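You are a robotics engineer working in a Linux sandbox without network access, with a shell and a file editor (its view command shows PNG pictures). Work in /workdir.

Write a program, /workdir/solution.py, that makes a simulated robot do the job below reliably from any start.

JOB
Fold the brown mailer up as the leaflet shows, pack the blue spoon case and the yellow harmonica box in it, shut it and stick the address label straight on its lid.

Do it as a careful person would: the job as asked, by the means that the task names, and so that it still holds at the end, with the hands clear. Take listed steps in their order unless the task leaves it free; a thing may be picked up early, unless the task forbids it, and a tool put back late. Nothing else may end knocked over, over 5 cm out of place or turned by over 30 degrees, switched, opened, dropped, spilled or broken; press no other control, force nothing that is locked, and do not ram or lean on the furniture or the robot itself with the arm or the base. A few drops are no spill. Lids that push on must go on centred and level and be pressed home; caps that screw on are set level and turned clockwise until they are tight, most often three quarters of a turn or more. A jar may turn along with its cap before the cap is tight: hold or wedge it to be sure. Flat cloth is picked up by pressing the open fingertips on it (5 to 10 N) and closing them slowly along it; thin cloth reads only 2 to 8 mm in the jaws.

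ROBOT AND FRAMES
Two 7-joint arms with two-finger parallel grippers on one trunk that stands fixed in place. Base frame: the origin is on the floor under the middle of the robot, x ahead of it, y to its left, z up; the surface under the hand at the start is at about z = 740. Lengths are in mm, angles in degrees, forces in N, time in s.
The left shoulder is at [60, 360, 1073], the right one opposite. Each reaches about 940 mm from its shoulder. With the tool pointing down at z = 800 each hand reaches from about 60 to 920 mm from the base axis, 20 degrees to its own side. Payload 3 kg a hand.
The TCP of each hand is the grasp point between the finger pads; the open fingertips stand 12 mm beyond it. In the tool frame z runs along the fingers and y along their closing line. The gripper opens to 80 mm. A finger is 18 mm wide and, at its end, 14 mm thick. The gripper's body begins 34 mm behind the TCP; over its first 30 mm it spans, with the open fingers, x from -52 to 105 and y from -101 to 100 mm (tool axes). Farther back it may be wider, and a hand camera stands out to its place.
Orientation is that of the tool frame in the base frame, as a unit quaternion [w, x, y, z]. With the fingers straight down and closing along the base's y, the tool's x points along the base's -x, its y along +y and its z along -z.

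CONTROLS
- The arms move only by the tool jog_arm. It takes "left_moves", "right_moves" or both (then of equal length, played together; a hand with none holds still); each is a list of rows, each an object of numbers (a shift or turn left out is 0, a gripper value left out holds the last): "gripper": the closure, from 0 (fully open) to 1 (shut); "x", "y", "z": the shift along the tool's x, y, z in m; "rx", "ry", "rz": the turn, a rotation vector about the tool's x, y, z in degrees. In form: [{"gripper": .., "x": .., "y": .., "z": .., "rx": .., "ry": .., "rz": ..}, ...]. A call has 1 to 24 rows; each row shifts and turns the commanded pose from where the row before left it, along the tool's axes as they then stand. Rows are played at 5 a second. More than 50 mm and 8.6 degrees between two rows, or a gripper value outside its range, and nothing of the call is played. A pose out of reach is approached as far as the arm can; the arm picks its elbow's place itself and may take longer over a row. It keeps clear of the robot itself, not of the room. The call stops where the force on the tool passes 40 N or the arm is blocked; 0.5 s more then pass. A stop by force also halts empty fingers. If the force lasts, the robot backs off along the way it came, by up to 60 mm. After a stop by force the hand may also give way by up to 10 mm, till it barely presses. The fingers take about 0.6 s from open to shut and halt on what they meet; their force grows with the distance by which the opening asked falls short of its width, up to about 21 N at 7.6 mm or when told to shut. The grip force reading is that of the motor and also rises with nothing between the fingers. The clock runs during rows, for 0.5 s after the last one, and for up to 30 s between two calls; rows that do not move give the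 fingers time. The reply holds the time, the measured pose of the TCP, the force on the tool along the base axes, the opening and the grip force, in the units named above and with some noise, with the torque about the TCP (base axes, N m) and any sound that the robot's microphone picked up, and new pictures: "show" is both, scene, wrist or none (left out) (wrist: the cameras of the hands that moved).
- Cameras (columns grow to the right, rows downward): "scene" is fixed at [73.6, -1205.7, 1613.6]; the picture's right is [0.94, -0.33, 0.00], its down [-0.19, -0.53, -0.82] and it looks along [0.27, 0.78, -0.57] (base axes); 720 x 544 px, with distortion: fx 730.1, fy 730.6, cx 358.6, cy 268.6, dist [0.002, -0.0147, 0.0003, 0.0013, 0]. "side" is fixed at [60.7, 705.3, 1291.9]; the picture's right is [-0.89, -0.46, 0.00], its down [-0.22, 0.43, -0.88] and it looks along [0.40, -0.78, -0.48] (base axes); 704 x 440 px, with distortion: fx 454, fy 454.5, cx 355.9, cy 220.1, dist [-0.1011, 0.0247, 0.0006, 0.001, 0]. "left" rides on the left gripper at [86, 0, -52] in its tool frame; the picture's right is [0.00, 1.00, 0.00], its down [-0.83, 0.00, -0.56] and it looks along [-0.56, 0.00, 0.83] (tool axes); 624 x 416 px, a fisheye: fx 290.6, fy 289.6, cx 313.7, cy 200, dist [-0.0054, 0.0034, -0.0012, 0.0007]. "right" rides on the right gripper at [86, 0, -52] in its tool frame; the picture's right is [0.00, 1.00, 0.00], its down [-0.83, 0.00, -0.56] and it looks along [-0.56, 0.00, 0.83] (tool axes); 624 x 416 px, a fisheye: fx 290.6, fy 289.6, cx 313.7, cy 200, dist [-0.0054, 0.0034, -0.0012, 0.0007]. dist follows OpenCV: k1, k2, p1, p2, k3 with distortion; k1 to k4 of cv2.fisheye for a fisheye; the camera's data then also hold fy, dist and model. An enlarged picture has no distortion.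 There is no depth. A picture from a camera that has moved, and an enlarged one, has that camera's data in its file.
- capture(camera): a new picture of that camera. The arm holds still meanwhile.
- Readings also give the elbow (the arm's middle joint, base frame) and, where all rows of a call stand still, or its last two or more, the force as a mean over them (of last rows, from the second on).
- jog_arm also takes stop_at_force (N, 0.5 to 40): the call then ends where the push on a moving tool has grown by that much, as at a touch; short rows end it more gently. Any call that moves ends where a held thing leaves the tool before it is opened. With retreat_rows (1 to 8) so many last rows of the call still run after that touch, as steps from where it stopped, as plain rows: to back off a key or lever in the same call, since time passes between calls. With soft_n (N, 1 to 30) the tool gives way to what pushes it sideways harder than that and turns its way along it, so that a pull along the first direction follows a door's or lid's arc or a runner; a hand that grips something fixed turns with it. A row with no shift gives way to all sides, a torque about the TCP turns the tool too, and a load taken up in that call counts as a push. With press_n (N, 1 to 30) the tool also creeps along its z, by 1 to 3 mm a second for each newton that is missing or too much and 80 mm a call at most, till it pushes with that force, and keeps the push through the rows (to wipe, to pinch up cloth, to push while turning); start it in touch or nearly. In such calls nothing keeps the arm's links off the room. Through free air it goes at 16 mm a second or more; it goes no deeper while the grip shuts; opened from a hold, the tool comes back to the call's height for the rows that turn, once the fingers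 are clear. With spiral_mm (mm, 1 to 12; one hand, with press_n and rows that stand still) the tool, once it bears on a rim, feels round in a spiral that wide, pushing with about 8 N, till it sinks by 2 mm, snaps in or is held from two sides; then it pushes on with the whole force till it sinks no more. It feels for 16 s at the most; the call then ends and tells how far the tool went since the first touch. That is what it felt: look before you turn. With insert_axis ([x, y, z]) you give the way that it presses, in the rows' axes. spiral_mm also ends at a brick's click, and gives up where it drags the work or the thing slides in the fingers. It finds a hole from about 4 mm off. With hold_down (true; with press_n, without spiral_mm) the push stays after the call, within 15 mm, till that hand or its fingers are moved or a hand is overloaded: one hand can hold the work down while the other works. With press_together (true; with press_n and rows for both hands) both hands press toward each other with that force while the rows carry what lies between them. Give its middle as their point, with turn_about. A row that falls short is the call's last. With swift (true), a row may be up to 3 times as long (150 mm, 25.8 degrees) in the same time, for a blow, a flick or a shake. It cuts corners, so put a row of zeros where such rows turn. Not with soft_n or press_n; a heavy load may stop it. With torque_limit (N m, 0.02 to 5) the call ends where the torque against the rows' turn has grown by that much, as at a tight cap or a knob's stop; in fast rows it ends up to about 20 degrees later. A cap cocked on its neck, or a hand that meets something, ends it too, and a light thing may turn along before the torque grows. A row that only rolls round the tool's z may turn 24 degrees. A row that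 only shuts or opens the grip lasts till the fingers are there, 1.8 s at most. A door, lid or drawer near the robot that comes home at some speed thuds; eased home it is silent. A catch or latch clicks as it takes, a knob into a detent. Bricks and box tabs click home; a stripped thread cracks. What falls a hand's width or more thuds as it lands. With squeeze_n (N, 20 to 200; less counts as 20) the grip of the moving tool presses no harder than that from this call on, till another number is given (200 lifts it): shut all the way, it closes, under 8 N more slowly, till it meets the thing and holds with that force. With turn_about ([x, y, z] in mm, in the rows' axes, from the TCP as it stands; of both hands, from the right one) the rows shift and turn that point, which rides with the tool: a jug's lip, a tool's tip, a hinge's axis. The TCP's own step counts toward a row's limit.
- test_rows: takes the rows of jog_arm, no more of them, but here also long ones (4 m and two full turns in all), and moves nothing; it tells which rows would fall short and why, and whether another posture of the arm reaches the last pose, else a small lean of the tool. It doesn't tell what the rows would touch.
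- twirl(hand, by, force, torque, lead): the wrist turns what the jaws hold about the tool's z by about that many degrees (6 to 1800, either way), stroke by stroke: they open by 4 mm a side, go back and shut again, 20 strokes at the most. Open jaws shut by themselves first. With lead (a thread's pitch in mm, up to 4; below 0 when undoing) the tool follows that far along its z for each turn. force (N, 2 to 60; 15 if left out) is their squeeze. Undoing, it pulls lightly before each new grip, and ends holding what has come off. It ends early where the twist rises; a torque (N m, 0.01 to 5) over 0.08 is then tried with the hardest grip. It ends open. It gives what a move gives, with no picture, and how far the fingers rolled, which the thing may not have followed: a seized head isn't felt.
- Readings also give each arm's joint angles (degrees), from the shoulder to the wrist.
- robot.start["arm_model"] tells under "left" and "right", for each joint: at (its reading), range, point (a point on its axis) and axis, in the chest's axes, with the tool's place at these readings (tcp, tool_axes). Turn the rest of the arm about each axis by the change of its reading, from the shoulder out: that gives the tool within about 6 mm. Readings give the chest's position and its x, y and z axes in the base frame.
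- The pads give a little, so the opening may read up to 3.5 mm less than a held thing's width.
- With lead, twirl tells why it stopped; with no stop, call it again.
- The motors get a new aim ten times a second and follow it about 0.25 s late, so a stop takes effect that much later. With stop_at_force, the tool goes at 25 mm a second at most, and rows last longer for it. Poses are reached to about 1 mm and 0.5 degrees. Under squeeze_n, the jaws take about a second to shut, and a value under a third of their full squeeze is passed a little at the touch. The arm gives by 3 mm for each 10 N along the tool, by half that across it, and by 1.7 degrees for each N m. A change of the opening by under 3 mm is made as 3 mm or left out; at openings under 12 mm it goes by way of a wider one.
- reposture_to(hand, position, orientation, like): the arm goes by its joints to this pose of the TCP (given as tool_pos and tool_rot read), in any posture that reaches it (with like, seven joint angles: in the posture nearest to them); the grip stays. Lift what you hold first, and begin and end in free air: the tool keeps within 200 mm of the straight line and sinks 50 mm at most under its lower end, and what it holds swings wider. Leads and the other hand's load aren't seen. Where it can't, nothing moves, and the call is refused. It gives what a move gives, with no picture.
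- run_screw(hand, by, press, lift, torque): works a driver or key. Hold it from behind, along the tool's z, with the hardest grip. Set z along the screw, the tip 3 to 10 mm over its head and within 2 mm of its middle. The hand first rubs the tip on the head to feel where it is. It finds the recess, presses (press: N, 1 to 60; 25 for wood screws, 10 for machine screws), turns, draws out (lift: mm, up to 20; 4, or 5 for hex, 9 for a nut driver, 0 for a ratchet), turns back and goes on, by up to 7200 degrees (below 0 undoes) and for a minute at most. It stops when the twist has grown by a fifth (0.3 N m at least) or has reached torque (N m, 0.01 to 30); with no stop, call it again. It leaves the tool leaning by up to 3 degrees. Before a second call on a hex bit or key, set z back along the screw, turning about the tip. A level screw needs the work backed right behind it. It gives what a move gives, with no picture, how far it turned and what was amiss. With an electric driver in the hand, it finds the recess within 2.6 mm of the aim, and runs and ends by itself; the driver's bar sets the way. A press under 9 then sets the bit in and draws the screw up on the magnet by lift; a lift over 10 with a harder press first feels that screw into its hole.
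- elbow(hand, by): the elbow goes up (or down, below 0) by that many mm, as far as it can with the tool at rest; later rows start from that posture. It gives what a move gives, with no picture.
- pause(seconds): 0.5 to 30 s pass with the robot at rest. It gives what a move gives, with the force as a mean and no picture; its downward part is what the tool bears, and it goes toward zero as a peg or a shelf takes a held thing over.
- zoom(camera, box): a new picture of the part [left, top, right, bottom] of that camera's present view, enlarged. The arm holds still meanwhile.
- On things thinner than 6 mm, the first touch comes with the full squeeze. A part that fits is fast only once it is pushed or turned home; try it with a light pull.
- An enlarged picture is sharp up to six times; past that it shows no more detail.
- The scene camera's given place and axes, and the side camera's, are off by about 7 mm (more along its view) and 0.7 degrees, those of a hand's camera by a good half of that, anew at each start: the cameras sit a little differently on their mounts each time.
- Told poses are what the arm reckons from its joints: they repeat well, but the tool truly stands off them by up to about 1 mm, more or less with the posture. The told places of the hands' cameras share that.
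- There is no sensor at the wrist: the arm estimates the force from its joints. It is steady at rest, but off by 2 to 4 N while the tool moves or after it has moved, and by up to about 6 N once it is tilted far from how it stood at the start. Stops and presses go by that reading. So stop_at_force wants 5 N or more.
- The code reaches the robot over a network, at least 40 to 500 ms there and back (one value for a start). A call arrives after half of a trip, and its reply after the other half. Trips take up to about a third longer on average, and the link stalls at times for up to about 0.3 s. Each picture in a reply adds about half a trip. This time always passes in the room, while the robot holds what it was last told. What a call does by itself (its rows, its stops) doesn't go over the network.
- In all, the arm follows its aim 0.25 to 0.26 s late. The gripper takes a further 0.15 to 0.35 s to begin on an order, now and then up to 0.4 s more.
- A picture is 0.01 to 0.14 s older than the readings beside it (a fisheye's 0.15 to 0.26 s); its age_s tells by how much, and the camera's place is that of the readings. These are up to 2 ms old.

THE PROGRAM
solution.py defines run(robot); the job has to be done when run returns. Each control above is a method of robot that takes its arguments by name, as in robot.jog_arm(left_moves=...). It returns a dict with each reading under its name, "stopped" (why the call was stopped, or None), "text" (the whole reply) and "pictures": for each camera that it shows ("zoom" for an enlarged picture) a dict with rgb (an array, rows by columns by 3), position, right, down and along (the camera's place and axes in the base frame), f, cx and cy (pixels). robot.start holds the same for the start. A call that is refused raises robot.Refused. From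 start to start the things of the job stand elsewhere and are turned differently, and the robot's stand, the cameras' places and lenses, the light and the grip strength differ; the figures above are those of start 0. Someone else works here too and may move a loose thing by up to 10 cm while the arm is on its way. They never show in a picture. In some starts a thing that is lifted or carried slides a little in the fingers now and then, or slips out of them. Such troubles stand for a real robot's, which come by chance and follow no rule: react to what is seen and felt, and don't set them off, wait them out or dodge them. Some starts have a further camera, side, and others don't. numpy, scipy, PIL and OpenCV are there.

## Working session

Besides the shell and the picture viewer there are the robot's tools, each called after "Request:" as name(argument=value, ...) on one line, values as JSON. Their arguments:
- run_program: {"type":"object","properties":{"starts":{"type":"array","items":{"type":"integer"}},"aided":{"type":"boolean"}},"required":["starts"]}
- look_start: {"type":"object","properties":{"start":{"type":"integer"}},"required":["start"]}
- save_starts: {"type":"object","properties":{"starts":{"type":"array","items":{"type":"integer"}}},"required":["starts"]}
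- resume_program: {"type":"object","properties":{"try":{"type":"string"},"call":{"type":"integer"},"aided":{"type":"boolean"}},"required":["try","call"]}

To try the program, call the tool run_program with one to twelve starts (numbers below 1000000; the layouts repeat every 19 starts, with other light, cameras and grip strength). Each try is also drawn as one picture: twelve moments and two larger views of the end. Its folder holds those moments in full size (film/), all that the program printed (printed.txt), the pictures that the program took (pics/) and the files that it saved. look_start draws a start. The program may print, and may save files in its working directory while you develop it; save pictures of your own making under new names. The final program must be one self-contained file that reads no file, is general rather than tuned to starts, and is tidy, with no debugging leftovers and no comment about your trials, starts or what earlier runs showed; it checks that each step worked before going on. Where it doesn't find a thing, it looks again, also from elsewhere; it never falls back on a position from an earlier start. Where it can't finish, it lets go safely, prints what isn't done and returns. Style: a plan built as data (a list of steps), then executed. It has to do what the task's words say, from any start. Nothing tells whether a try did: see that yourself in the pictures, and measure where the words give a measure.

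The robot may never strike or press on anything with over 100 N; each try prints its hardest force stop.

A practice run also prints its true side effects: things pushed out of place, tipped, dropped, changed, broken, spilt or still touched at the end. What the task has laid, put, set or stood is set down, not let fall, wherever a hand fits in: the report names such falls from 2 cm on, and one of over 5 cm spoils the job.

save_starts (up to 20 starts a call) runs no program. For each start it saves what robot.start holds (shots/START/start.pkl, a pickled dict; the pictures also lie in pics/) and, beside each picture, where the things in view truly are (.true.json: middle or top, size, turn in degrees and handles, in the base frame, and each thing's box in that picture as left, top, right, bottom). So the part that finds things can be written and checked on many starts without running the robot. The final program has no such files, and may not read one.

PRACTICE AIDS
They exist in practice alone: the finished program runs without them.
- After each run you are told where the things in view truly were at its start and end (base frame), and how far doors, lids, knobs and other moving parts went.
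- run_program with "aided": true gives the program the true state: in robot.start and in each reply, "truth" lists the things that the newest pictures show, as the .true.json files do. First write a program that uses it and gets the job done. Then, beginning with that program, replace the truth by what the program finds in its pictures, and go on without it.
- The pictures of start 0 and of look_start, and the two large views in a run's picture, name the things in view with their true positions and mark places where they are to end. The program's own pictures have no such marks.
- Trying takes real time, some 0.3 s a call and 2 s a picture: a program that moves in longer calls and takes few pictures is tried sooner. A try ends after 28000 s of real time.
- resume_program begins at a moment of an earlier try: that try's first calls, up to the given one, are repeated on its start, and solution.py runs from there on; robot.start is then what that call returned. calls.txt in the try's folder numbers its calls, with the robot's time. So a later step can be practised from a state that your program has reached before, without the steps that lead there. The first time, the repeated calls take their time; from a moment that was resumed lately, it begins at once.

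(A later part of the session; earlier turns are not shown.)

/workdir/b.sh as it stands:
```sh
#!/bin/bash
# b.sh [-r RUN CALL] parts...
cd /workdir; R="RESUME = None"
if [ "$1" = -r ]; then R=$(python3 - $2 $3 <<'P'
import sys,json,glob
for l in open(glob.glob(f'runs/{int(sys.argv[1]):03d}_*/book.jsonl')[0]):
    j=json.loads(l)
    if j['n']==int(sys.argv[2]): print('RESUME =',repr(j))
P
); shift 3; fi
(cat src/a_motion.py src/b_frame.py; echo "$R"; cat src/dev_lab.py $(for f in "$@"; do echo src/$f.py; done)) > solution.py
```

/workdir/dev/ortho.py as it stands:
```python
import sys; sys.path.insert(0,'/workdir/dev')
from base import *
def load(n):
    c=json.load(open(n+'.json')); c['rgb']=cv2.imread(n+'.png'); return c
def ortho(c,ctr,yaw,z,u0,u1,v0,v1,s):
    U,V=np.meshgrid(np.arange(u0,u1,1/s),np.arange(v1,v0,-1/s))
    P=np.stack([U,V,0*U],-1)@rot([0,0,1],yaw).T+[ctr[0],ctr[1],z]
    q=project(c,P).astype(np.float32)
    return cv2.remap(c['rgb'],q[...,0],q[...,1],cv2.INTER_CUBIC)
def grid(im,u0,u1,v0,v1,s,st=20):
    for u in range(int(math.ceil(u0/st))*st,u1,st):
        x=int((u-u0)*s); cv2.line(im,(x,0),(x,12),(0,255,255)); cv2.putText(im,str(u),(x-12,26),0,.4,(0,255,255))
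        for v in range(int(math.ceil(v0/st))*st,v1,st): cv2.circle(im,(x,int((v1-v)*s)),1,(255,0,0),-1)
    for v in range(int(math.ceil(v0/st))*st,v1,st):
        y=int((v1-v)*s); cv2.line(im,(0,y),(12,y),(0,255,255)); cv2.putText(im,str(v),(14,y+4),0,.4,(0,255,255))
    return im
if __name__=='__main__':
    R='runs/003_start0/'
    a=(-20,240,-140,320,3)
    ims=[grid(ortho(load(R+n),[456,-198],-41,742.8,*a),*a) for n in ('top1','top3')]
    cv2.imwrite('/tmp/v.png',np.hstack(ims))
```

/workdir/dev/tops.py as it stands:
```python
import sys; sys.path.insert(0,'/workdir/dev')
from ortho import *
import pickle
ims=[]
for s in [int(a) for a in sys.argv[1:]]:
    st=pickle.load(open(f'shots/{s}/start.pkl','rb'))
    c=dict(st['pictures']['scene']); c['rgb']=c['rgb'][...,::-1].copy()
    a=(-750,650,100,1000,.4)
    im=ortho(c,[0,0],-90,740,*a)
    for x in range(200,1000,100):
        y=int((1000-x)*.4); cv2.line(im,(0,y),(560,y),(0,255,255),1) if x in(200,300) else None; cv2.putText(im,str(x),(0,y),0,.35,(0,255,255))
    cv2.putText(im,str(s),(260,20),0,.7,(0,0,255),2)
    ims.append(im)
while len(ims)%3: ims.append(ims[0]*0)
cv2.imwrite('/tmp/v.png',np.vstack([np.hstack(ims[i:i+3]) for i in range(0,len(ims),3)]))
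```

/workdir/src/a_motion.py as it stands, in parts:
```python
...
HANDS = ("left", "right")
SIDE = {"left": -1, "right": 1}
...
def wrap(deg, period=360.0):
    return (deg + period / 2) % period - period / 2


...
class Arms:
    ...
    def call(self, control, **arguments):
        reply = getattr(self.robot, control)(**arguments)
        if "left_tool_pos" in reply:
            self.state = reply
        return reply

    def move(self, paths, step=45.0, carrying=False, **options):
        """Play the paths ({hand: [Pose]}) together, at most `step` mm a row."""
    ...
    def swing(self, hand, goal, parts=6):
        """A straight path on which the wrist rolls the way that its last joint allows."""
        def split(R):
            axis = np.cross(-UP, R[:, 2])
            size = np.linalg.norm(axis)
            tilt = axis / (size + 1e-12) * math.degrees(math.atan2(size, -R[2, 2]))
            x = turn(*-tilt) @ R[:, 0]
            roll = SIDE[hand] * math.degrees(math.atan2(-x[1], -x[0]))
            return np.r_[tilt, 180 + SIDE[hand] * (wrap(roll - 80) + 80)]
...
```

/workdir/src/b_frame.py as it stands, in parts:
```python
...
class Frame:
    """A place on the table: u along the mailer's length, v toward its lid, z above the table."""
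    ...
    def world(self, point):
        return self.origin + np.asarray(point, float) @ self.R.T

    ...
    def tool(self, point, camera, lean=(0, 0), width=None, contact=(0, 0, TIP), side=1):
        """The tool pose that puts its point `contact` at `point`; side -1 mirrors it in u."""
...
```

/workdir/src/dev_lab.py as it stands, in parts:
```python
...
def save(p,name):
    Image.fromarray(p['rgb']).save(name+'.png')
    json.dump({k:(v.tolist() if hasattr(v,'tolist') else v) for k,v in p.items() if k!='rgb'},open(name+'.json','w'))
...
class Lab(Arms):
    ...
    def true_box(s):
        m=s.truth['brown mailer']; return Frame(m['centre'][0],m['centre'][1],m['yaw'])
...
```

View /tmp/v.png

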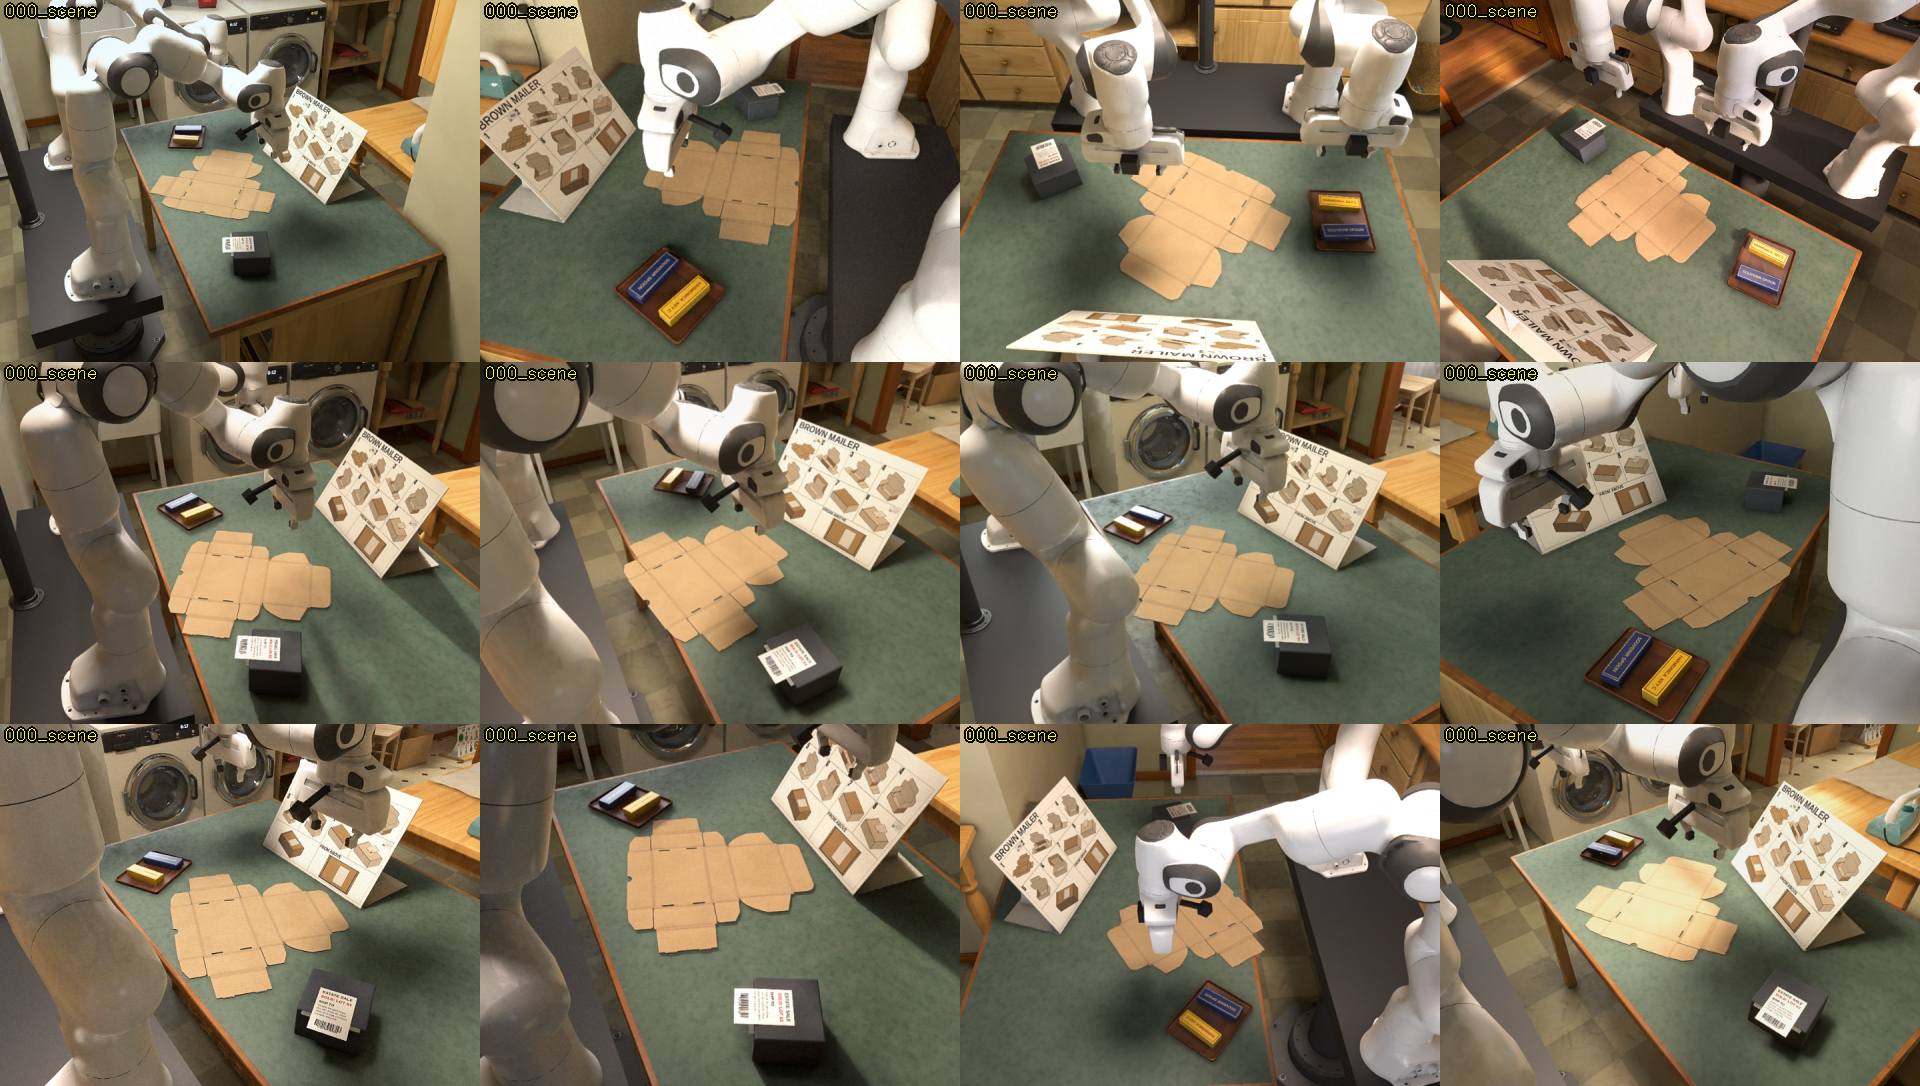

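```bash
cd /workdir; python3 - <<'E'
import json,glob,pickle,numpy as np
for s in range(19):
    T={}
    for f in glob.glob(f'shots/{s}/pics/*.true.json'):
        for t in json.load(open(f))['things']: T[t['name']]=t
    if s==0:
        for k,v in T.items():
            if 'mailer ' not in k: print({a:b for a,b in v.items() if a!='box'})
    o=f'{s:2d}'
    for n in ('brown mailer','sold tray','blue spoon case','label feeder'):
        t=T.get(n); c=t and (t.get('centre') or t.get('top'))
        o+=f" | {n.split()[-1]} "+(f"{c[0]:4.0f} {c[1]:5.0f} {c[2]:4.0f} {t['yaw']:5.0f}" if t else '-')
    st=pickle.load(open(f'shots/{s}/start.pkl','rb'))
    print(o, list(st['pictures']).count('side'), np.round(st['left_tool_pos']).astype(int), np.round(st['right_tool_pos']).astype(int))
print([k for k in st if k!='pictures']); print({k:(v if k!='rgb' else v.shape) for k,v in st['pictures']['left'].items()})
E
python3 dev/tops.py 0 1 2 3 4 5 6 7 8 9 10 11 12 13 14 15 16 17 18; python3 -c "
import cv2; im=cv2.imread('/tmp/v.png'); import numpy as np
t=[im[r*360:(r+1)*360,c*560:(c+1)*560] for r in range(7) for c in range(3)][:20]
cv2.imwrite('/tmp/v.png',cv2.resize(np.vstack([np.hstack(t[i:i+4]) for i in range(0,20,4)]),None,fx=.85,fy=.85,interpolation=cv2.INTER_AREA))"
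```

```text
{'name': 'brown mailer', 'centre': [456.0, -198.0, 741.0], 'size': [206.0, 128.0, 3.0], 'yaw': -41.0, 'tilt': 0, 'foot_top_z': [740.0, 743.0]}
{'name': 'blue spoon case', 'centre': [379.0, 305.0, 756.0], 'size': [120.0, 42.0, 22.0], 'yaw': -179.0, 'tilt': 0, 'foot_top_z': [745.0, 767.0]}
{'name': 'yellow harmonica box', 'centre': [376.0, 217.0, 757.0], 'size': [110.0, 34.0, 24.0], 'yaw': 174.0, 'tilt': 0, 'foot_top_z': [745.0, 769.0]}
{'name': 'address label', 'centre': [411.0, -522.0, 815.0], 'size': [66.0, 95.0, 0.0], 'yaw': -59.0, 'tilt': 0, 'foot_top_z': [814.0, 816.0]}
{'name': 'label feeder', 'centre': [442.0, -503.0, 777.0], 'size': [120.0, 118.0, 75.0], 'yaw': -59.0, 'tilt': 0, 'foot_top_z': [740.0, 815.0]}
{'name': 'sold tray', 'centre': [378.0, 261.0, 745.0], 'size': [150.0, 190.0, 11.0], 'yaw': 178.0, 'tilt': 0, 'foot_top_z': [740.0, 751.0]}
 0 | mailer  456  -198  741   -41 | tray  378   261  745   178 | case  379   305  756  -179 | feeder  442  -503  777   -59 1 [ 523  114 1042] [ 430 -319 1072]
 1 | mailer  467   -89  741   -38 | tray  507   336  745   155 | case  525   376  756   158 | feeder  451  -464  777  -110 1 [619 246 998] [ 596 -270 1017]
 2 | mailer  379  -101  741   -88 | tray  497   292  745    64 | case  537   272  756    67 | feeder  423  -459  777   -58 1 [512 135 986] [ 592 -339 1011]
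 3 | mailer  431    33  741  -118 | tray  486   389  745    91 | case  530   390  756    94 | feeder - 1 [ 488  322 1017] [ 548 -116 1003]
 4 | mailer  523  -222  741    -7 | tray - | case  559   267  756   102 | feeder  465  -496  777   -96 1 [ 408   43 1054] [ 436 -353 1059]
 5 | mailer  354   -90  741  -118 | tray  360   280  745  -159 | case  344   321  756  -156 | feeder - 1 [ 571  248 1004] [ 486 -200  988]
 6 | mailer  393   -62  741   -81 | tray  584   402  745    46 | case  615   371  756    49 | feeder  499  -418  777   -91 1 [ 510  297 1035] [ 514 -166  987]
 7 | mailer  401   -53  741  -136 | tray  374   231  745   118 | case  413   251  756   121 | feeder  481  -468  777  -122 1 [ 620  250 1018] [ 461 -260 1082]
 8 | mailer  449   -86  741  -109 | tray  419   240  745    91 | case  463   241  756    94 | feeder - 1 [ 626  232 1008] [ 618 -281 1077]
 9 | mailer  426   -93  741  -113 | tray - | case  438   250  756   121 | feeder  429  -456  777   -59 1 [ 632  173 1009] [ 567 -275 1028]
10 | mailer  423    22  741  -108 | tray  406   354  745  -149 | case  384   392  756  -146 | feeder - 1 [ 503  369 1038] [ 684 -140 1054]
11 | mailer  482  -138  741   -60 | tray  491   246  745   -39 | case  464   211  756   -36 | feeder  574  -560  777   -71 1 [ 597  173 1014] [ 552 -424 1030]
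12 | mailer  563   -29  741   -61 | tray  653   353  745   -66 | case  613   335  756   -63 | feeder - 1 [ 532  315 1042] [ 590 -190 1052]
13 | mailer  351   -23  741   -92 | tray  533   246  745    57 | case  570   223  756    60 | feeder - 1 [ 532  268 1078] [ 504 -222 1062]
14 | mailer  415   -95  741   -61 | tray  423   332  745   142 | case  450   367  756   145 | feeder  406  -421  777   -87 1 [ 558  168 1047] [ 580 -325 1074]
15 | mailer  411  -217  741   -88 | tray - | case  513   204  756   -44 | feeder  468  -553  777   -71 1 [ 560   20 1038] [ 483 -430 1019]
16 | mailer  353   -74  741   -79 | tray  548   309  745   -75 | case  505   298  756   -72 | feeder  430  -402  777   -74 1 [ 590  181 1067] [ 578 -250 1082]
17 | mailer  382    49  741   -75 | tray  404   408  745  -140 | case  376   442  756  -137 | feeder - 1 [ 517  410 1013] [ 671 -143 1080]
18 | mailer  486   -87  741   -66 | tray  540   318  745  -135 | case  509   349  756  -132 | feeder  593  -389  777   -93 1 [ 606  277 1084] [ 534 -262 1072]
['stopped', 'text', 'time', 'left_tool_pos', 'left_tool_rot', 'left_contact_force', 'left_ft_torque', 'left_width', 'left_grasp_force', 'left_joint angles', 'left_elbow', 'right_tool_pos', 'right_tool_rot', 'right_contact_force', 'right_ft_torque', 'right_width', 'right_grasp_force', 'right_joint angles', 'right_elbow', 'chest position', 'chest axes', 'arm_model']
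{'position': array([ 519.6,  276.7, 1135.9]), 'right': array([7.e-04, 1.e+00, 6.e-04]), 'down': array([ 0.8283, -0.0009,  0.5604]), 'along': array([ 5.604e-01,  1.000e-04, -8.283e-01]), 'f': 290.6, 'cx': 313.7, 'cy': 200.0, 'fy': 289.6, 'dist': array([-0.0054,  0.0034, -0.0012,  0.0007]), 'model': 'fisheye', 'age_s': 0.243, 'rgb': (416, 624, 3)}
```

View /tmp/v.png

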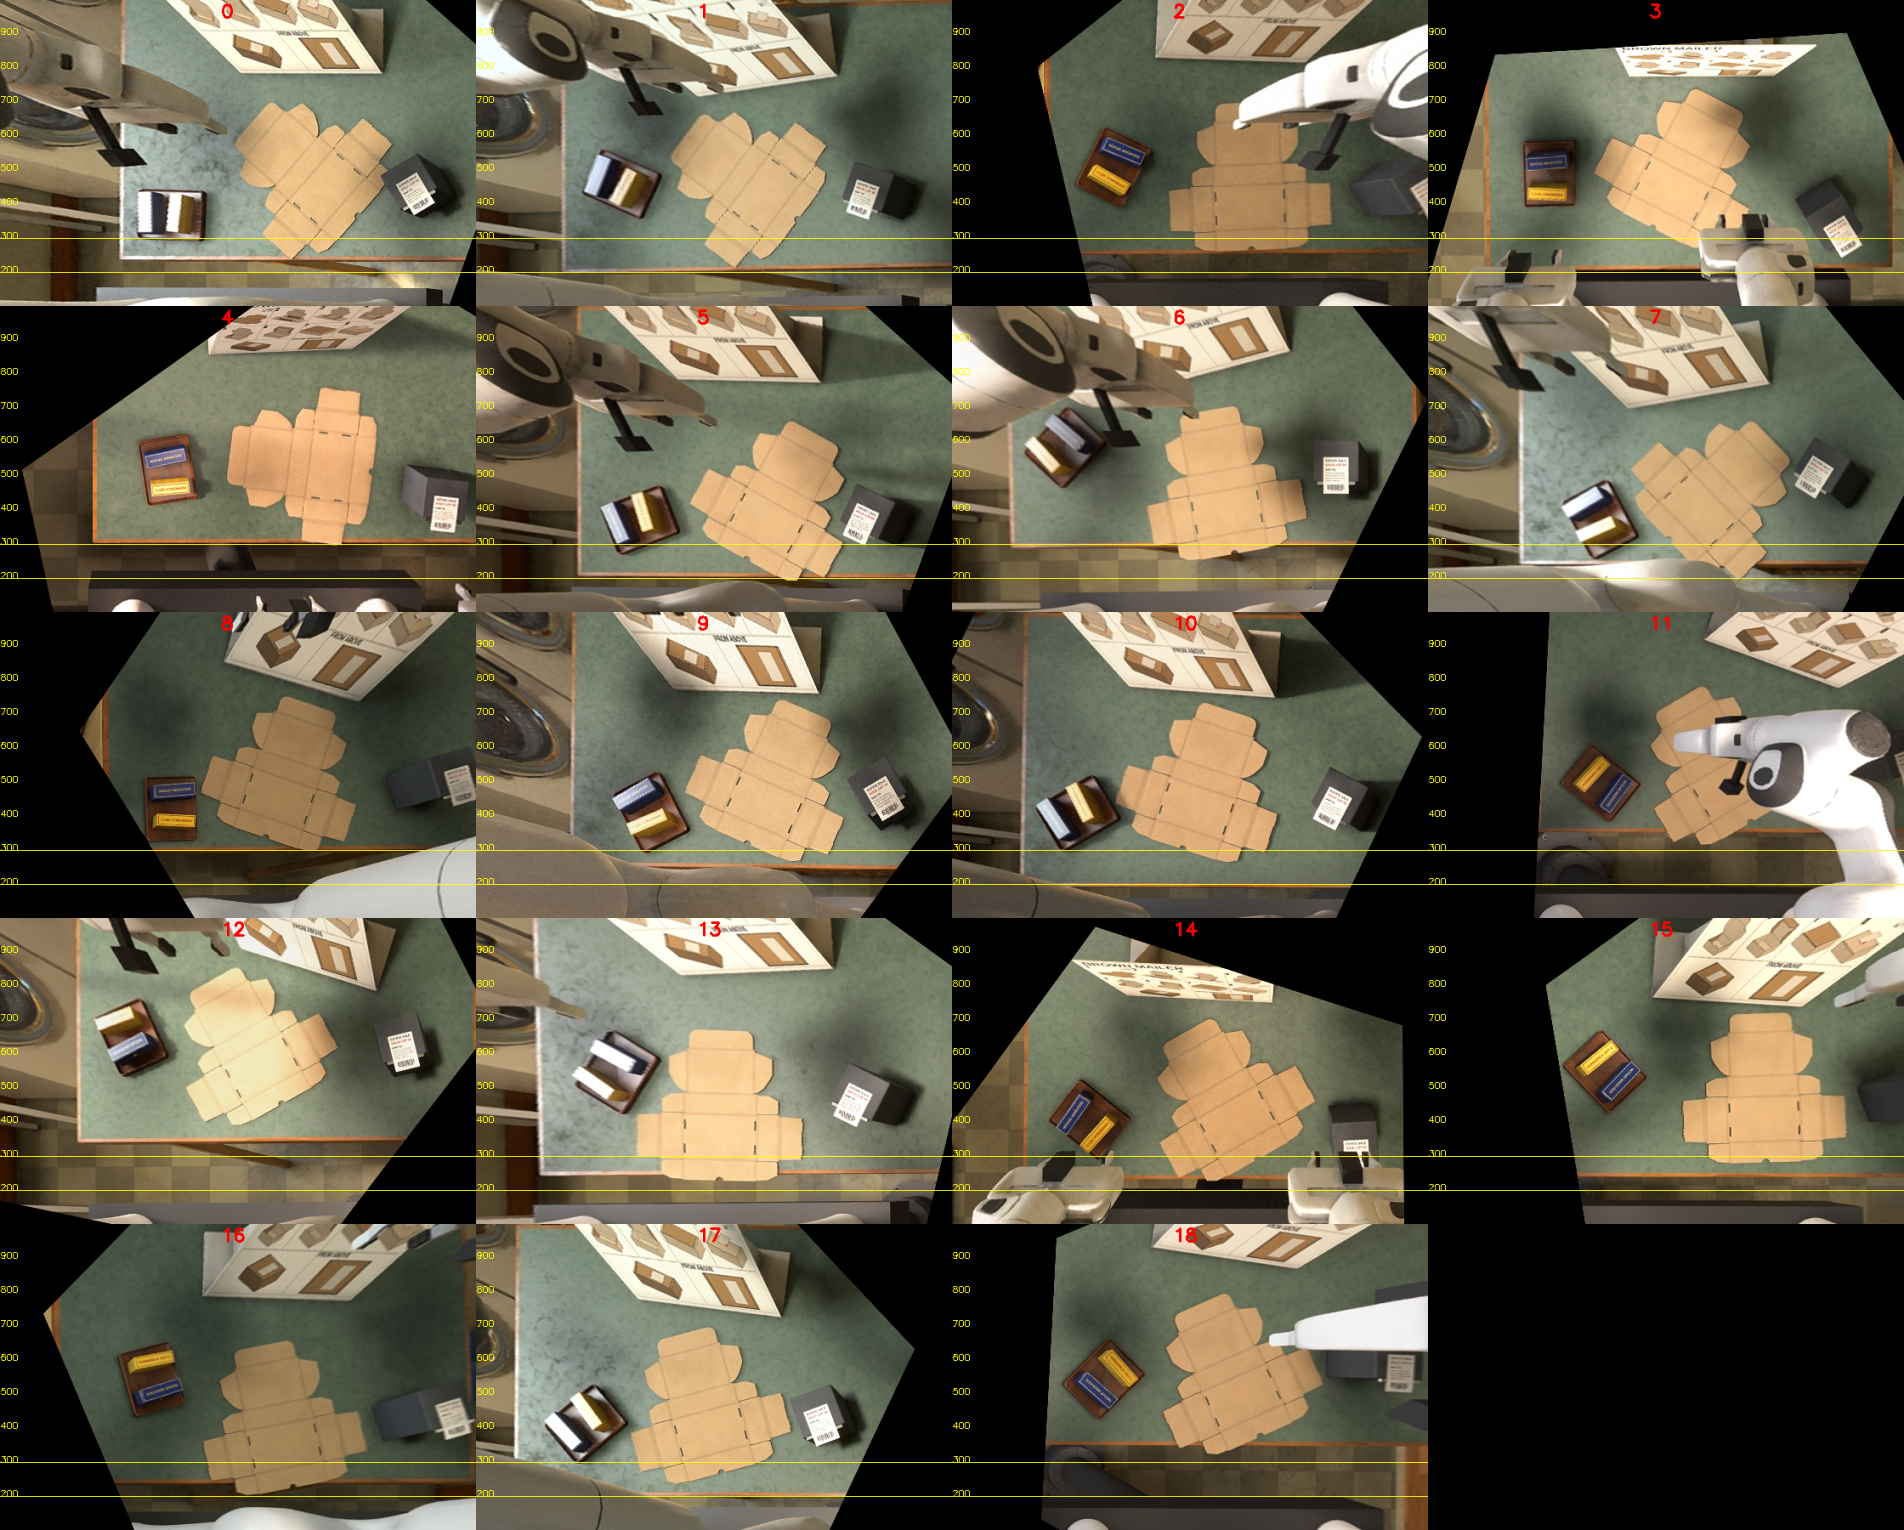

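```bash
cd /workdir; for r in 049 056; do echo == $r; grep -v '^ *$' runs/${r}_*/printed.txt | sed 's/ q\[[^]]*\]//g' | cut -c1-190 | head -48; done; cat dev/geo.py | head -60
```

```text
== 049
[9] dragged L[-117.   0.1 115.5] F[0 -1 -1] w0 R[130.3  9.4 115.1] F[0 0 1] w0 box[-6 0 1] -93 0 
[12] down   L[ 0.2 -140.9  13.1] F[1 -1 7] w0 R[-0.3 32. 17.6] F[7 -5 19] w60 box[0 0 1] -93 0 
[21] lift   L[-0.3 -113.8  51.8] F[-1 -9 2] w0 R[-0.6 35.3 17.9] F[4 5 14] w60 box[0 4 1] -93 0 fwal=40
[26] over   L[0.7 -38.4 29.6] F[-4 -4 22] w0 R[-0.4 34.4 18. ] F[4 4 15] w60 box[0 3 1] -93 0 lfear=-47 rfear=-47 fwal=152
[29] front  L[0.2 -94.7 53.7] F[0 -1 1] w0 R[-0.2 31. 25.9] F[3 0 2] w60 box[0 1 1] -93 0 lfear=-23 rfear=-23 fwal=87
[34] pinch  L[-75.7 -65.2 47.3] F[-1 0 0] w3 R[119.8 269.9 111. ] F[0 1 2] w0 box[0 -1 2] -93 0 fwal=90
[37] roll   L[-91.1 -64.8 67.6] F[1 -1 -1] w3 R[117.2 269.2 24.9] F[0 0 3] w0 box[-7 0 36] -93 12 rlwin=-6 liwal=2 lwtop=3 lowal=5 lbear=3 fwal=88
[41] under  L[-77. -48.3 44.8] F[-1 -3 0] w3 R[87.5 259.9 57.3] F[3 2 1] w0 box[-2 0 10] -91 8 rlwin=-2 liwal=1 lid=3 lwtop=1 lowal=1 bwal=4 lbear=1 fwal=120
[44] 45    L[-77.8 -50.3 43.9] F[-2 -6 -2] w3 R[88.6 222.3 129.2] F[5 8 4] w0 box[-3 -4 14] -92 12 lid=14 bwal=14 fwal=125
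[47] 68    L[-77.6 -48.7 44.4] F[-2 -3 -1] w3 R[87. 156.8 172.5] F[2 3 2] w0 box[-1 -3 16] -92 12 lid=50
[50] yawed  L[-76.2 -48.3 44.5] F[3 -3 -1] w3 R[59. 149.7 151.4] F[5 3 2] w0 box[0 -3 12] -93 9 lid=58 bwal=13 fwal=121
[53] wedge  L[-78.3 -51.9 43.2] F[-7 -11  0] w3 R[-27.6 113.8 57.8] F[11 16 17] w0 box[-4 -5 1] -91 0 lid=42 bwal=52 fwal=115 llwin=1
[56] 112   L[-76.4 -74.6 47.1] F[-3 -9 5] w3 R[-30.3 61.5 55.7] F[3 8 3] w0 box[0 -5 2] -93 0 lid=6 bwal=106 fwal=82
[60] 148   L[-76.5 -75.7 46.7] F[-7 -13  2] w3 R[-31.2 40.3 46.2] F[5 10 15] w0 box[0 -5 1] -94 0 lid=-39 bwal=132 lbear=0 fwal=80
[63] back   L[-76. -65.7 47.4] F[2 0 2] w3 R[-31.1 98.9 52.6] F[3 2 2] w0 box[0 -1 2] -93 0 lid=-9 bwal=80 fwal=89
[66] out   L[-76. -65.7 47.4] F[-1 -1 0] w3 R[189.1 138.1 53.8] F[3 1 2] w0 box[0 -1 2] -93 0 
[70] carried L[-75.6 -64.8 47.7] F[1 -1 1] w3 R[240. -45.6 111.7] F[-1 2 2] w0 box[1 0 2] -90 0 bwal=67
[75] 90    L[-75.6 -65.  47.6] F[0 -2 0] w3 R[112.1 35.4 48.6] F[1 1 2] w0 box[1 0 3] -90 1 rlwin=1 rbear=101 bwal=72
[79] back   L[-75.7 -64.8 47.7] F[0 0 2] w3 R[68.2 57.8 44.8] F[1 -1 0] w0 box[1 0 3] -90 1 rbear=165 bwal=60
[82] free   L[-75.6 -65.  47.7] F[-1 -1 1] w3 R[148.6 41.1 108.3] F[2 1 2] w0 box[1 -1 3] -90 1 rbear=96
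[87] 90    L[-76.1 -64.7 47.8] F[-2 0 0] w3 R[107.5 -22.  46.5] F[3 0 2] w0 box[0 0 3] -90 1 rfear=99
[91] front  L[-75.7 -65.2 47.8] F[-1 -1 0] w3 R[69.8 -31.  46.8] F[0 2 2] w0 box[1 -1 3] -90 1 rfear=154
[94] free   L[-75.6 -65.2 47.8] F[1 -2 0] w3 R[141.4 -26. 106.5] F[0 0 1] w0 box[1 -1 3] -90 1 rfear=90
[101] pinch  L[-190.7 -30.4 131.9] F[0 0 1] w0 R[75.9 -63.9 47.3] F[0 1 0] w3 box[1 0 2] -90 0 bwal=61
[106] 90    L[-112.3  34.6  49. ] F[0 0 2] w0 R[76.1 -63.9 47.4] F[0 1 2] w3 box[1 0 2] -90 0 lbear=96 fwal=90
[110] back   L[-68.4 57.3 45.3] F[0 0 -2] w0 R[76.2 -63.6 47.5] F[0 1 3] w3 box[2 1 2] -90 0 bwal=58 lbear=160
[113] free   L[-148.1  40.1 109. ] F[0 0 -1] w0 R[76.1 -63.8 47.4] F[0 0 2] w3 box[1 0 2] -90 0 lbear=94
[118] 90    L[-108.3 -23.2  46.5] F[-1 -1 0] w0 R[76.1 -63.9 47.3] F[1 0 -1] w3 box[2 1 2] -91 0 lfear=94
[122] front  L[-69.9 -31.7 46.9] F[1 -1 -1] w0 R[75.8 -64.1 47.2] F[1 -1 0] w3 box[1 0 2] -90 0 lfear=155 bwal=60
[125] free   L[-141.5 -27.5 107.1] F[2 0 -2] w0 R[75.9 -64.  47.2] F[1 0 1] w3 box[1 0 2] -90 0 lfear=91
[129] rolled  L[-254.9 -10.1 101. ] F[1 -1 1] w0 R[97.5 -63.8 55. ] F[-1 2 4] w3 box[11 0 43] -90 24 rowal=24
[133] scooped L[-166.  -10.2  97.6] F[-1 -2 2] w0 R[75.5 -63.2 47.9] F[2 1 3] w3 box[1 1 2] -90 0 liwal=7 lwtop=8 lowal=55 rowal=10
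[137] open   L[-108.7 -10.6  94. ] F[1 0 2] w55 R[75.9 -63.4 47.5] F[1 0 -1] w3 box[1 1 2] -90 0 liwal=12 lwtop=29 lowal=90 lbear=95
[140] 170   L[-95.8 -9.7 72.6] F[-5 -3 8] w55 R[76.3 -63.4 47.3] F[3 1 2] w3 box[2 1 1] -90 0 liwal=71 lwtop=11 lfear=92 bwal=62 lbear=92
[145] under  L[-93.5 -10.5 70.7] F[0 -1 5] w55 R[87.1 251. 120. ] F[2 3 5] w0 box[4 0 1] -90 0 liwal=73 lwtop=12 lfear=91 bwal=63 lbear=91 fwal=88
[149] push   L[-93.4 -10.8 70.5] F[0 -3 5] w55 R[85.7 95. 204.4] F[2 4 2] w0 box[4 -1 4] -90 1 tfla=1 lid=30 lwtop=14 bwal=64 lbear=92
  TEXT[150] stopped in row 9 (left hand): the force on the tool passed its limit at 45 N (the readings are from after the stop); the commanded pose is now the measured one
Traceback (most recent call last):
  File "solution.py", line 383, in run
    swap(g, G, 1); ears(g, G, -1); side_up(g, G, -1); prop(g, G, 1); side_down(g, G, -1)
                                                                     ~~~~~~~~~^^^^^^^^^^
  File "solution.py", line 361, in side_down
    g.move({h: [P(62, 65, -90, 27, 55), P(63, 54, -90, 20, 50), P(66, 43, -90, 13, 44)]}, step=3); g.log('210', F)
    ~~~~~~^^^^^^^^^^^^^^^^^^^^^^^^^^^^^^^^^^^^^^^^^^^^^^^^^^^^^^^^^^^^^^^^^^^^^^^^^^^^^^^^^^^^^^^
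== 056
[180] seated  L[-170.6 -10.3 141.4] F[0 -1 1] w0 R[98.3 -23.1 28.8] F[-1 -4 16] w16 box[-1 -1 1] -90 0 riwal=98
[184] done   L[-170.3 -10.3 141.3] F[1 -1 1] w0 R[99.5 -23.8 103. ] F[0 0 1] w26 box[-1 -1 1] -90 0 rwtop=82
[189] pinch  L[-170.6  -9.9 141.1] F[-1 -1 1] w0 R[75.5 -64.7 47.8] F[1 0 3] w3 box[-1 0 2] -90 0 fwal=89
[194] rolled  L[-254.7 -23.4 100.1] F[0 -1 1] w0 R[96.9 -65.2 55.2] F[1 1 0] w3 box[9 -1 43] -90 24 lowal=8
[198] scooped L[-166.1 -23.8  96.6] F[-1 -1 0] w0 R[75.1 -64.5 48.4] F[1 0 2] w3 box[-1 0 2] -90 0 liwal=6 lwtop=7 lowal=56
[202] open   L[-110.5 -24.3  88.8] F[2 -4 3] w60 R[75. -64.6 48.3] F[-2 2 4] w3 box[-1 0 1] -90 0 liwal=13 lwtop=29 lowal=90
[205] 180   L[-92.2 -24.2 60.4] F[-1 0 2] w57 R[75.3 -64.6 48.2] F[1 1 3] w3 box[-1 0 2] -90 0 liwal=10 lwtop=77
[208] 210   L[-91.6 -23.7 46.7] F[1 -2 5] w48 R[74.9 -64.5 48.2] F[-1 1 3] w3 box[-1 0 1] -90 0 liwal=21 lwtop=99 lowal=88
[211] 240   L[-90.6 -24.3 32.7] F[1 0 2] w36 R[74.8 -64.7 48.2] F[0 1 1] w3 box[-1 0 2] -90 0 liwal=50 lbear=90
[214] 260   L[-95.4 -23.6 32.6] F[4 0 6] w21 R[74.7 -64.6 48.1] F[-2 -2 3] w3 box[-1 0 1] -90 0 liwal=76 lwtop=88
[217] shut   L[-98. -23.4 33.2] F[-1 -1 9] w14 R[74.7 -64.6 48.1] F[-2 0 0] w3 box[-1 0 1] -90 0 liwal=103 lwtop=70 lowal=90
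  TEXT[218] heard: click, click
[220] 11    L[-99.3 -22.8 31.1] F[-3 -4 21] w10 R[75.6 -64.6 48.1] F[2 0 1] w3 box[0 0 1] -90 0 liwal=99 lwtop=82
[224] seated  L[-97.9 -24.1 28.6] F[0 -6 15] w16 R[74.9 -64.5 48. ] F[-2 3 1] w3 box[-1 0 1] -90 0 liwal=90 lwtop=89
[228] done   L[-99.6 -24.5 102.2] F[1 0 -1] w26 R[75.2 -64.5 48.1] F[0 2 2] w3 box[-1 0 2] -90 0 lowal=90
"""offline model of the mailer and the hand: clearances and sketches"""
import sys; sys.path.insert(0,'/workdir/dev')
exec(open('/workdir/src/a_motion.py').read()); exec(open('/workdir/src/b_frame.py').read())
from scipy.spatial import ConvexHull
np.set_printoptions(precision=1, suppress=True, linewidth=170)
def rect(a,b,c,d): return [(a,c),(b,c),(b,d),(a,d)]
PAN={'base':(None,None,rect(-103,103,-64,64)),
 'fw':('base',('v',-64,-1),rect(-100,100,-122.5,-64)),'bw':('base',('v',64,1),rect(-100,100,64,123)),
 'lid':('bw',('v',123,1),rect(-92,92,123,247.7)),
 'tuck':('lid',('v',247.7,1),[(-88,247.7),(88,247.7),(88,278),(82,294),(66,300),(-66,300),(-82,294),(-88,278)])}
for n,s in (('r',1),('l',-1)):
    m=lambda P,t=1:[(s*a,t*b) for a,b in P]
    ear=[(100,66),(160,66),(160,105),(136,121),(100,121)]
    PAN[n+'fe']=('fw',('u',100*s,s),m(ear,-1)); PAN[n+'be']=('bw',('u',100*s,s),m(ear))
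    PAN[n+'ow']=('base',('u',103.3*s,s),m(rect(103.3,162.3,-66,66))); PAN[n+'top']=(n+'ow',('u',162.3*s,s),m(rect(162.3,169.1,-61,61)))
    PAN[n+'iw']=(n+'top',('u',169.1*s,s),m([(169.1,-61),(226,-59),(226,-45),(229.5,-45),(229.5,-22),(226,-22),(226,22),(229.5,22),(229.5,45),(226,45),(226,59),(169.1,61)]))
    PAN[n+'wing']=('lid',('u',92*s,s),m([(92,241),(142,223),(142,182),(137,170),(126,150),(112,133),(92,126)]))
def fill(P,st=3):
    P=np.array(P,float); g=np.stack(np.meshgrid(np.arange(P[:,0].min(),P[:,0].max(),st),np.arange(P[:,1].min(),P[:,1].max(),st)),-1).reshape(-1,2)
    g=[p for p in g if cv2.pointPolygonTest(P.astype(np.float32),(float(p[0]),float(p[1])),False)>=0]
    e=[a+(b-a)*t for a,b in zip(P,np.roll(P,-1,0)) for t in np.linspace(0,1,int(np.linalg.norm(b-a)/2)+2)]
    return np.c_[np.array(g+e),np.full(len(g)+len(e),1.4)]
PTS={k:fill(v[2]) for k,v in PAN.items()}
def frames(ang,B=None):
    T={'base':(np.eye(3),np.zeros(3)) if B is None else B}
    for k,(par,h,_) in PAN.items():
        if par is None: continue
        a=ang.get(k,0)*h[2]; R=turn(x=a) if h[0]=='v' else turn(y=-a); o=np.array([0,h[1],1.4] if h[0]=='v' else [h[1],0,1.4])
        Rp,tp=T[par]; T[k]=(Rp@R,tp+Rp@(o-R@o))
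    return T
def cloud(ang,B=None):
    T=frames(ang,B); return {k:PTS[k]@T[k][0].T+T[k][1] for k in PAN}
def parts(w):
    box=lambda rows:np.array([(x,y,z) for z,xs,ys in rows for x in xs for y in ys],float)
    ring=lambda c,r,zs:np.array([(c[0]+r*cos(a),c[1]+r*sin(a),z) for a in range(0,360,30) for z in zs])
    P={}
    for n,s in (('f+',1),('f-',-1)):
        P[n]=box([(12,(-9,9),(s*w/2,s*(w/2+14))),(-18,(-10,10),(s*w/2,s*(w/2+26))),(-34,(-10.5,10.5),(s*w/2,s*(w/2+26)))])
    P['body']=box([(-34,(-20,20),(-100,100)),(-60,(-25,25),(-102,102)),(-88,(-32,32),(-102,102)),(-100,(-32,32),(-95,95))])
    c=np.array([(x,y,z) for x in(-16,16) for y in(-16,16) for z in (-16,16)])@turn(y=-34).T+[88,0,-55]
    P['cam']=c; P['arm']=box([(-62,(78,92),(-7,7)),(-105,(28,42),(-7,7))])
    P['l7']=ring((0,0),45,(-100,-160)); P['bump']=ring((50,0),26,(-110,-140)); P['l6']=ring((0,0),50,(-160,-270))
    return P
_H={}
def hulls(w):
    w=round(w)
    if w not in _H: _H[w]={k:(v,ConvexHull(v).equations) for k,v in parts(w).items()}
    return _H[w]
F0=Frame(0,0,0); F0.origin=np.zeros(3)
def gaps(pose,ang,B=None,extra={},below=8):
    out=[]; C={**cloud(ang,B),**extra}
    for n,(V,E) in hulls(pose.width).items():
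        z=(V@pose.R.T+pose.p)[:,2].min()
        if z<below: out.append((round(z),n,'table'))
        for k,P in C.items():
            d=((P-pose.p)@pose.R@E[:,:3].T+E[:,3]).max(1).min()-1.4
            if d<below: out.append((round(d),n,k))
    return sorted(out)
def say(tag,*a,**k): print(tag,' '.join(f'{n}/{p}:{d}' for d,n,p in gaps(*a,**k)))
def sketch(states,out='/tmp/v.png',views=((0,90),(0,0),(90,0)),s=.8,ctr=(0,30,70),size=330):
```

```bash
cd /workdir; ls runs/069*/ runs/069*/pics | head -30; du -sh runs; df -h . | tail -1; cat runs/069*/pics/$(ls runs/069*/pics | grep right.json | head -1) | tr -d ' \n'; echo; cat summ.py | head -20
cat > src/t9.py <<'E'
def run(robot):
    g = Lab(robot)
    def shoot(tag, hands=HANDS):
        for h in hands: save(g.call('capture', camera=h)['pictures'][h], f'{tag}_{h}')
    S = Frame(400, -40, -90)
    g.move({h: g.swing(h, S.tool((200, 0, 370), -90, (0, 15), 80, side=SIDE[h])) for h in HANDS}); shoot('a')
    B = g.true_box(); c = B.world((0, 40, 0))
    S = Frame(np.clip(c[0], 440, 560), np.clip(c[1], -140, 40), -90)
    for tag, az, z in (('b', 0, 290), ('c', 65, 240)):
        g.move({h: g.swing(h, S.tool((170, 0, z), az, (0, 0), 80, side=SIDE[h])) for h in HANDS}); shoot(tag)
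    g.move({h: g.swing(h, S.tool((170, 0, 290), 0, (0, 0), 80, side=SIDE[h])) for h in HANDS})
    for name in ('blue spoon case', 'yellow harmonica box'):
        t = g.truth[name]; T = Frame(*t['centre'][:2], 120 + wrap(t['yaw'] - 120, 180))
        g.move({'left': g.swing('left', T.tool((0, 0, 100), 0, (0, 0), 80))}); shoot(name[0] + 'g', ['left'])
    t = g.truth['address label']; A = Frame(*t['centre'][:2], t['yaw'])
    g.move({'right': g.swing('right', A.tool((0, 50, 200), -90, (0, 0), 80))}); shoot('l', ['right'])
    json.dump(g.truth, open('truth.json', 'w'))
E
./b.sh t9
```

```text
runs/069_start10/:
book.jsonl
c_scene.json
c_scene.png
c_side.json
c_side.png
calls.txt
d_scene.json
d_scene.png
d_side.json
d_side.png
e_scene.json
e_scene.png
e_side.json
e_side.png
f_scene.json
f_scene.png
f_side.json
f_side.png
film
film.png
g_h.json
g_h.png
g_scene.json
g_scene.png
g_side.json
g_side.png
pics
printed.txt
solution.py
916M	runs
/dev/vda        252G  2.4G   79G   3% /
{"position":[688.1,-28.2,881.9],"right":[0.0033,-1.0,0.0004],"down":[-0.3563,-0.0007,0.9344],"along":[-0.9344,-0.0033,-0.3563],"f":290.6,"cx":313.7,"cy":200.0,"fy":289.6,"dist":[-0.0054,0.0034,-0.0012,0.0007],"model":"fisheye","age_s":0.238}
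import json,glob,pickle,os
for s in range(19):
    th={}
    for f in glob.glob(f'shots/{s}/pics/*.true.json'):
        for t in json.load(open(f))['things']: th[t['name']]=t
    d=pickle.load(open(f'shots/{s}/start.pkl','rb'))
    print('==',s,list(d['pictures']),d['left_tool_pos'],d['right_tool_pos'],d['chest position'], d['pictures']['scene']['position'])
    for n,t in th.items():
        if 'size' in t: print('   ',n,t.get('centre',t.get('top')),t['size'],t['yaw'],t.get('foot_top_z'))
```

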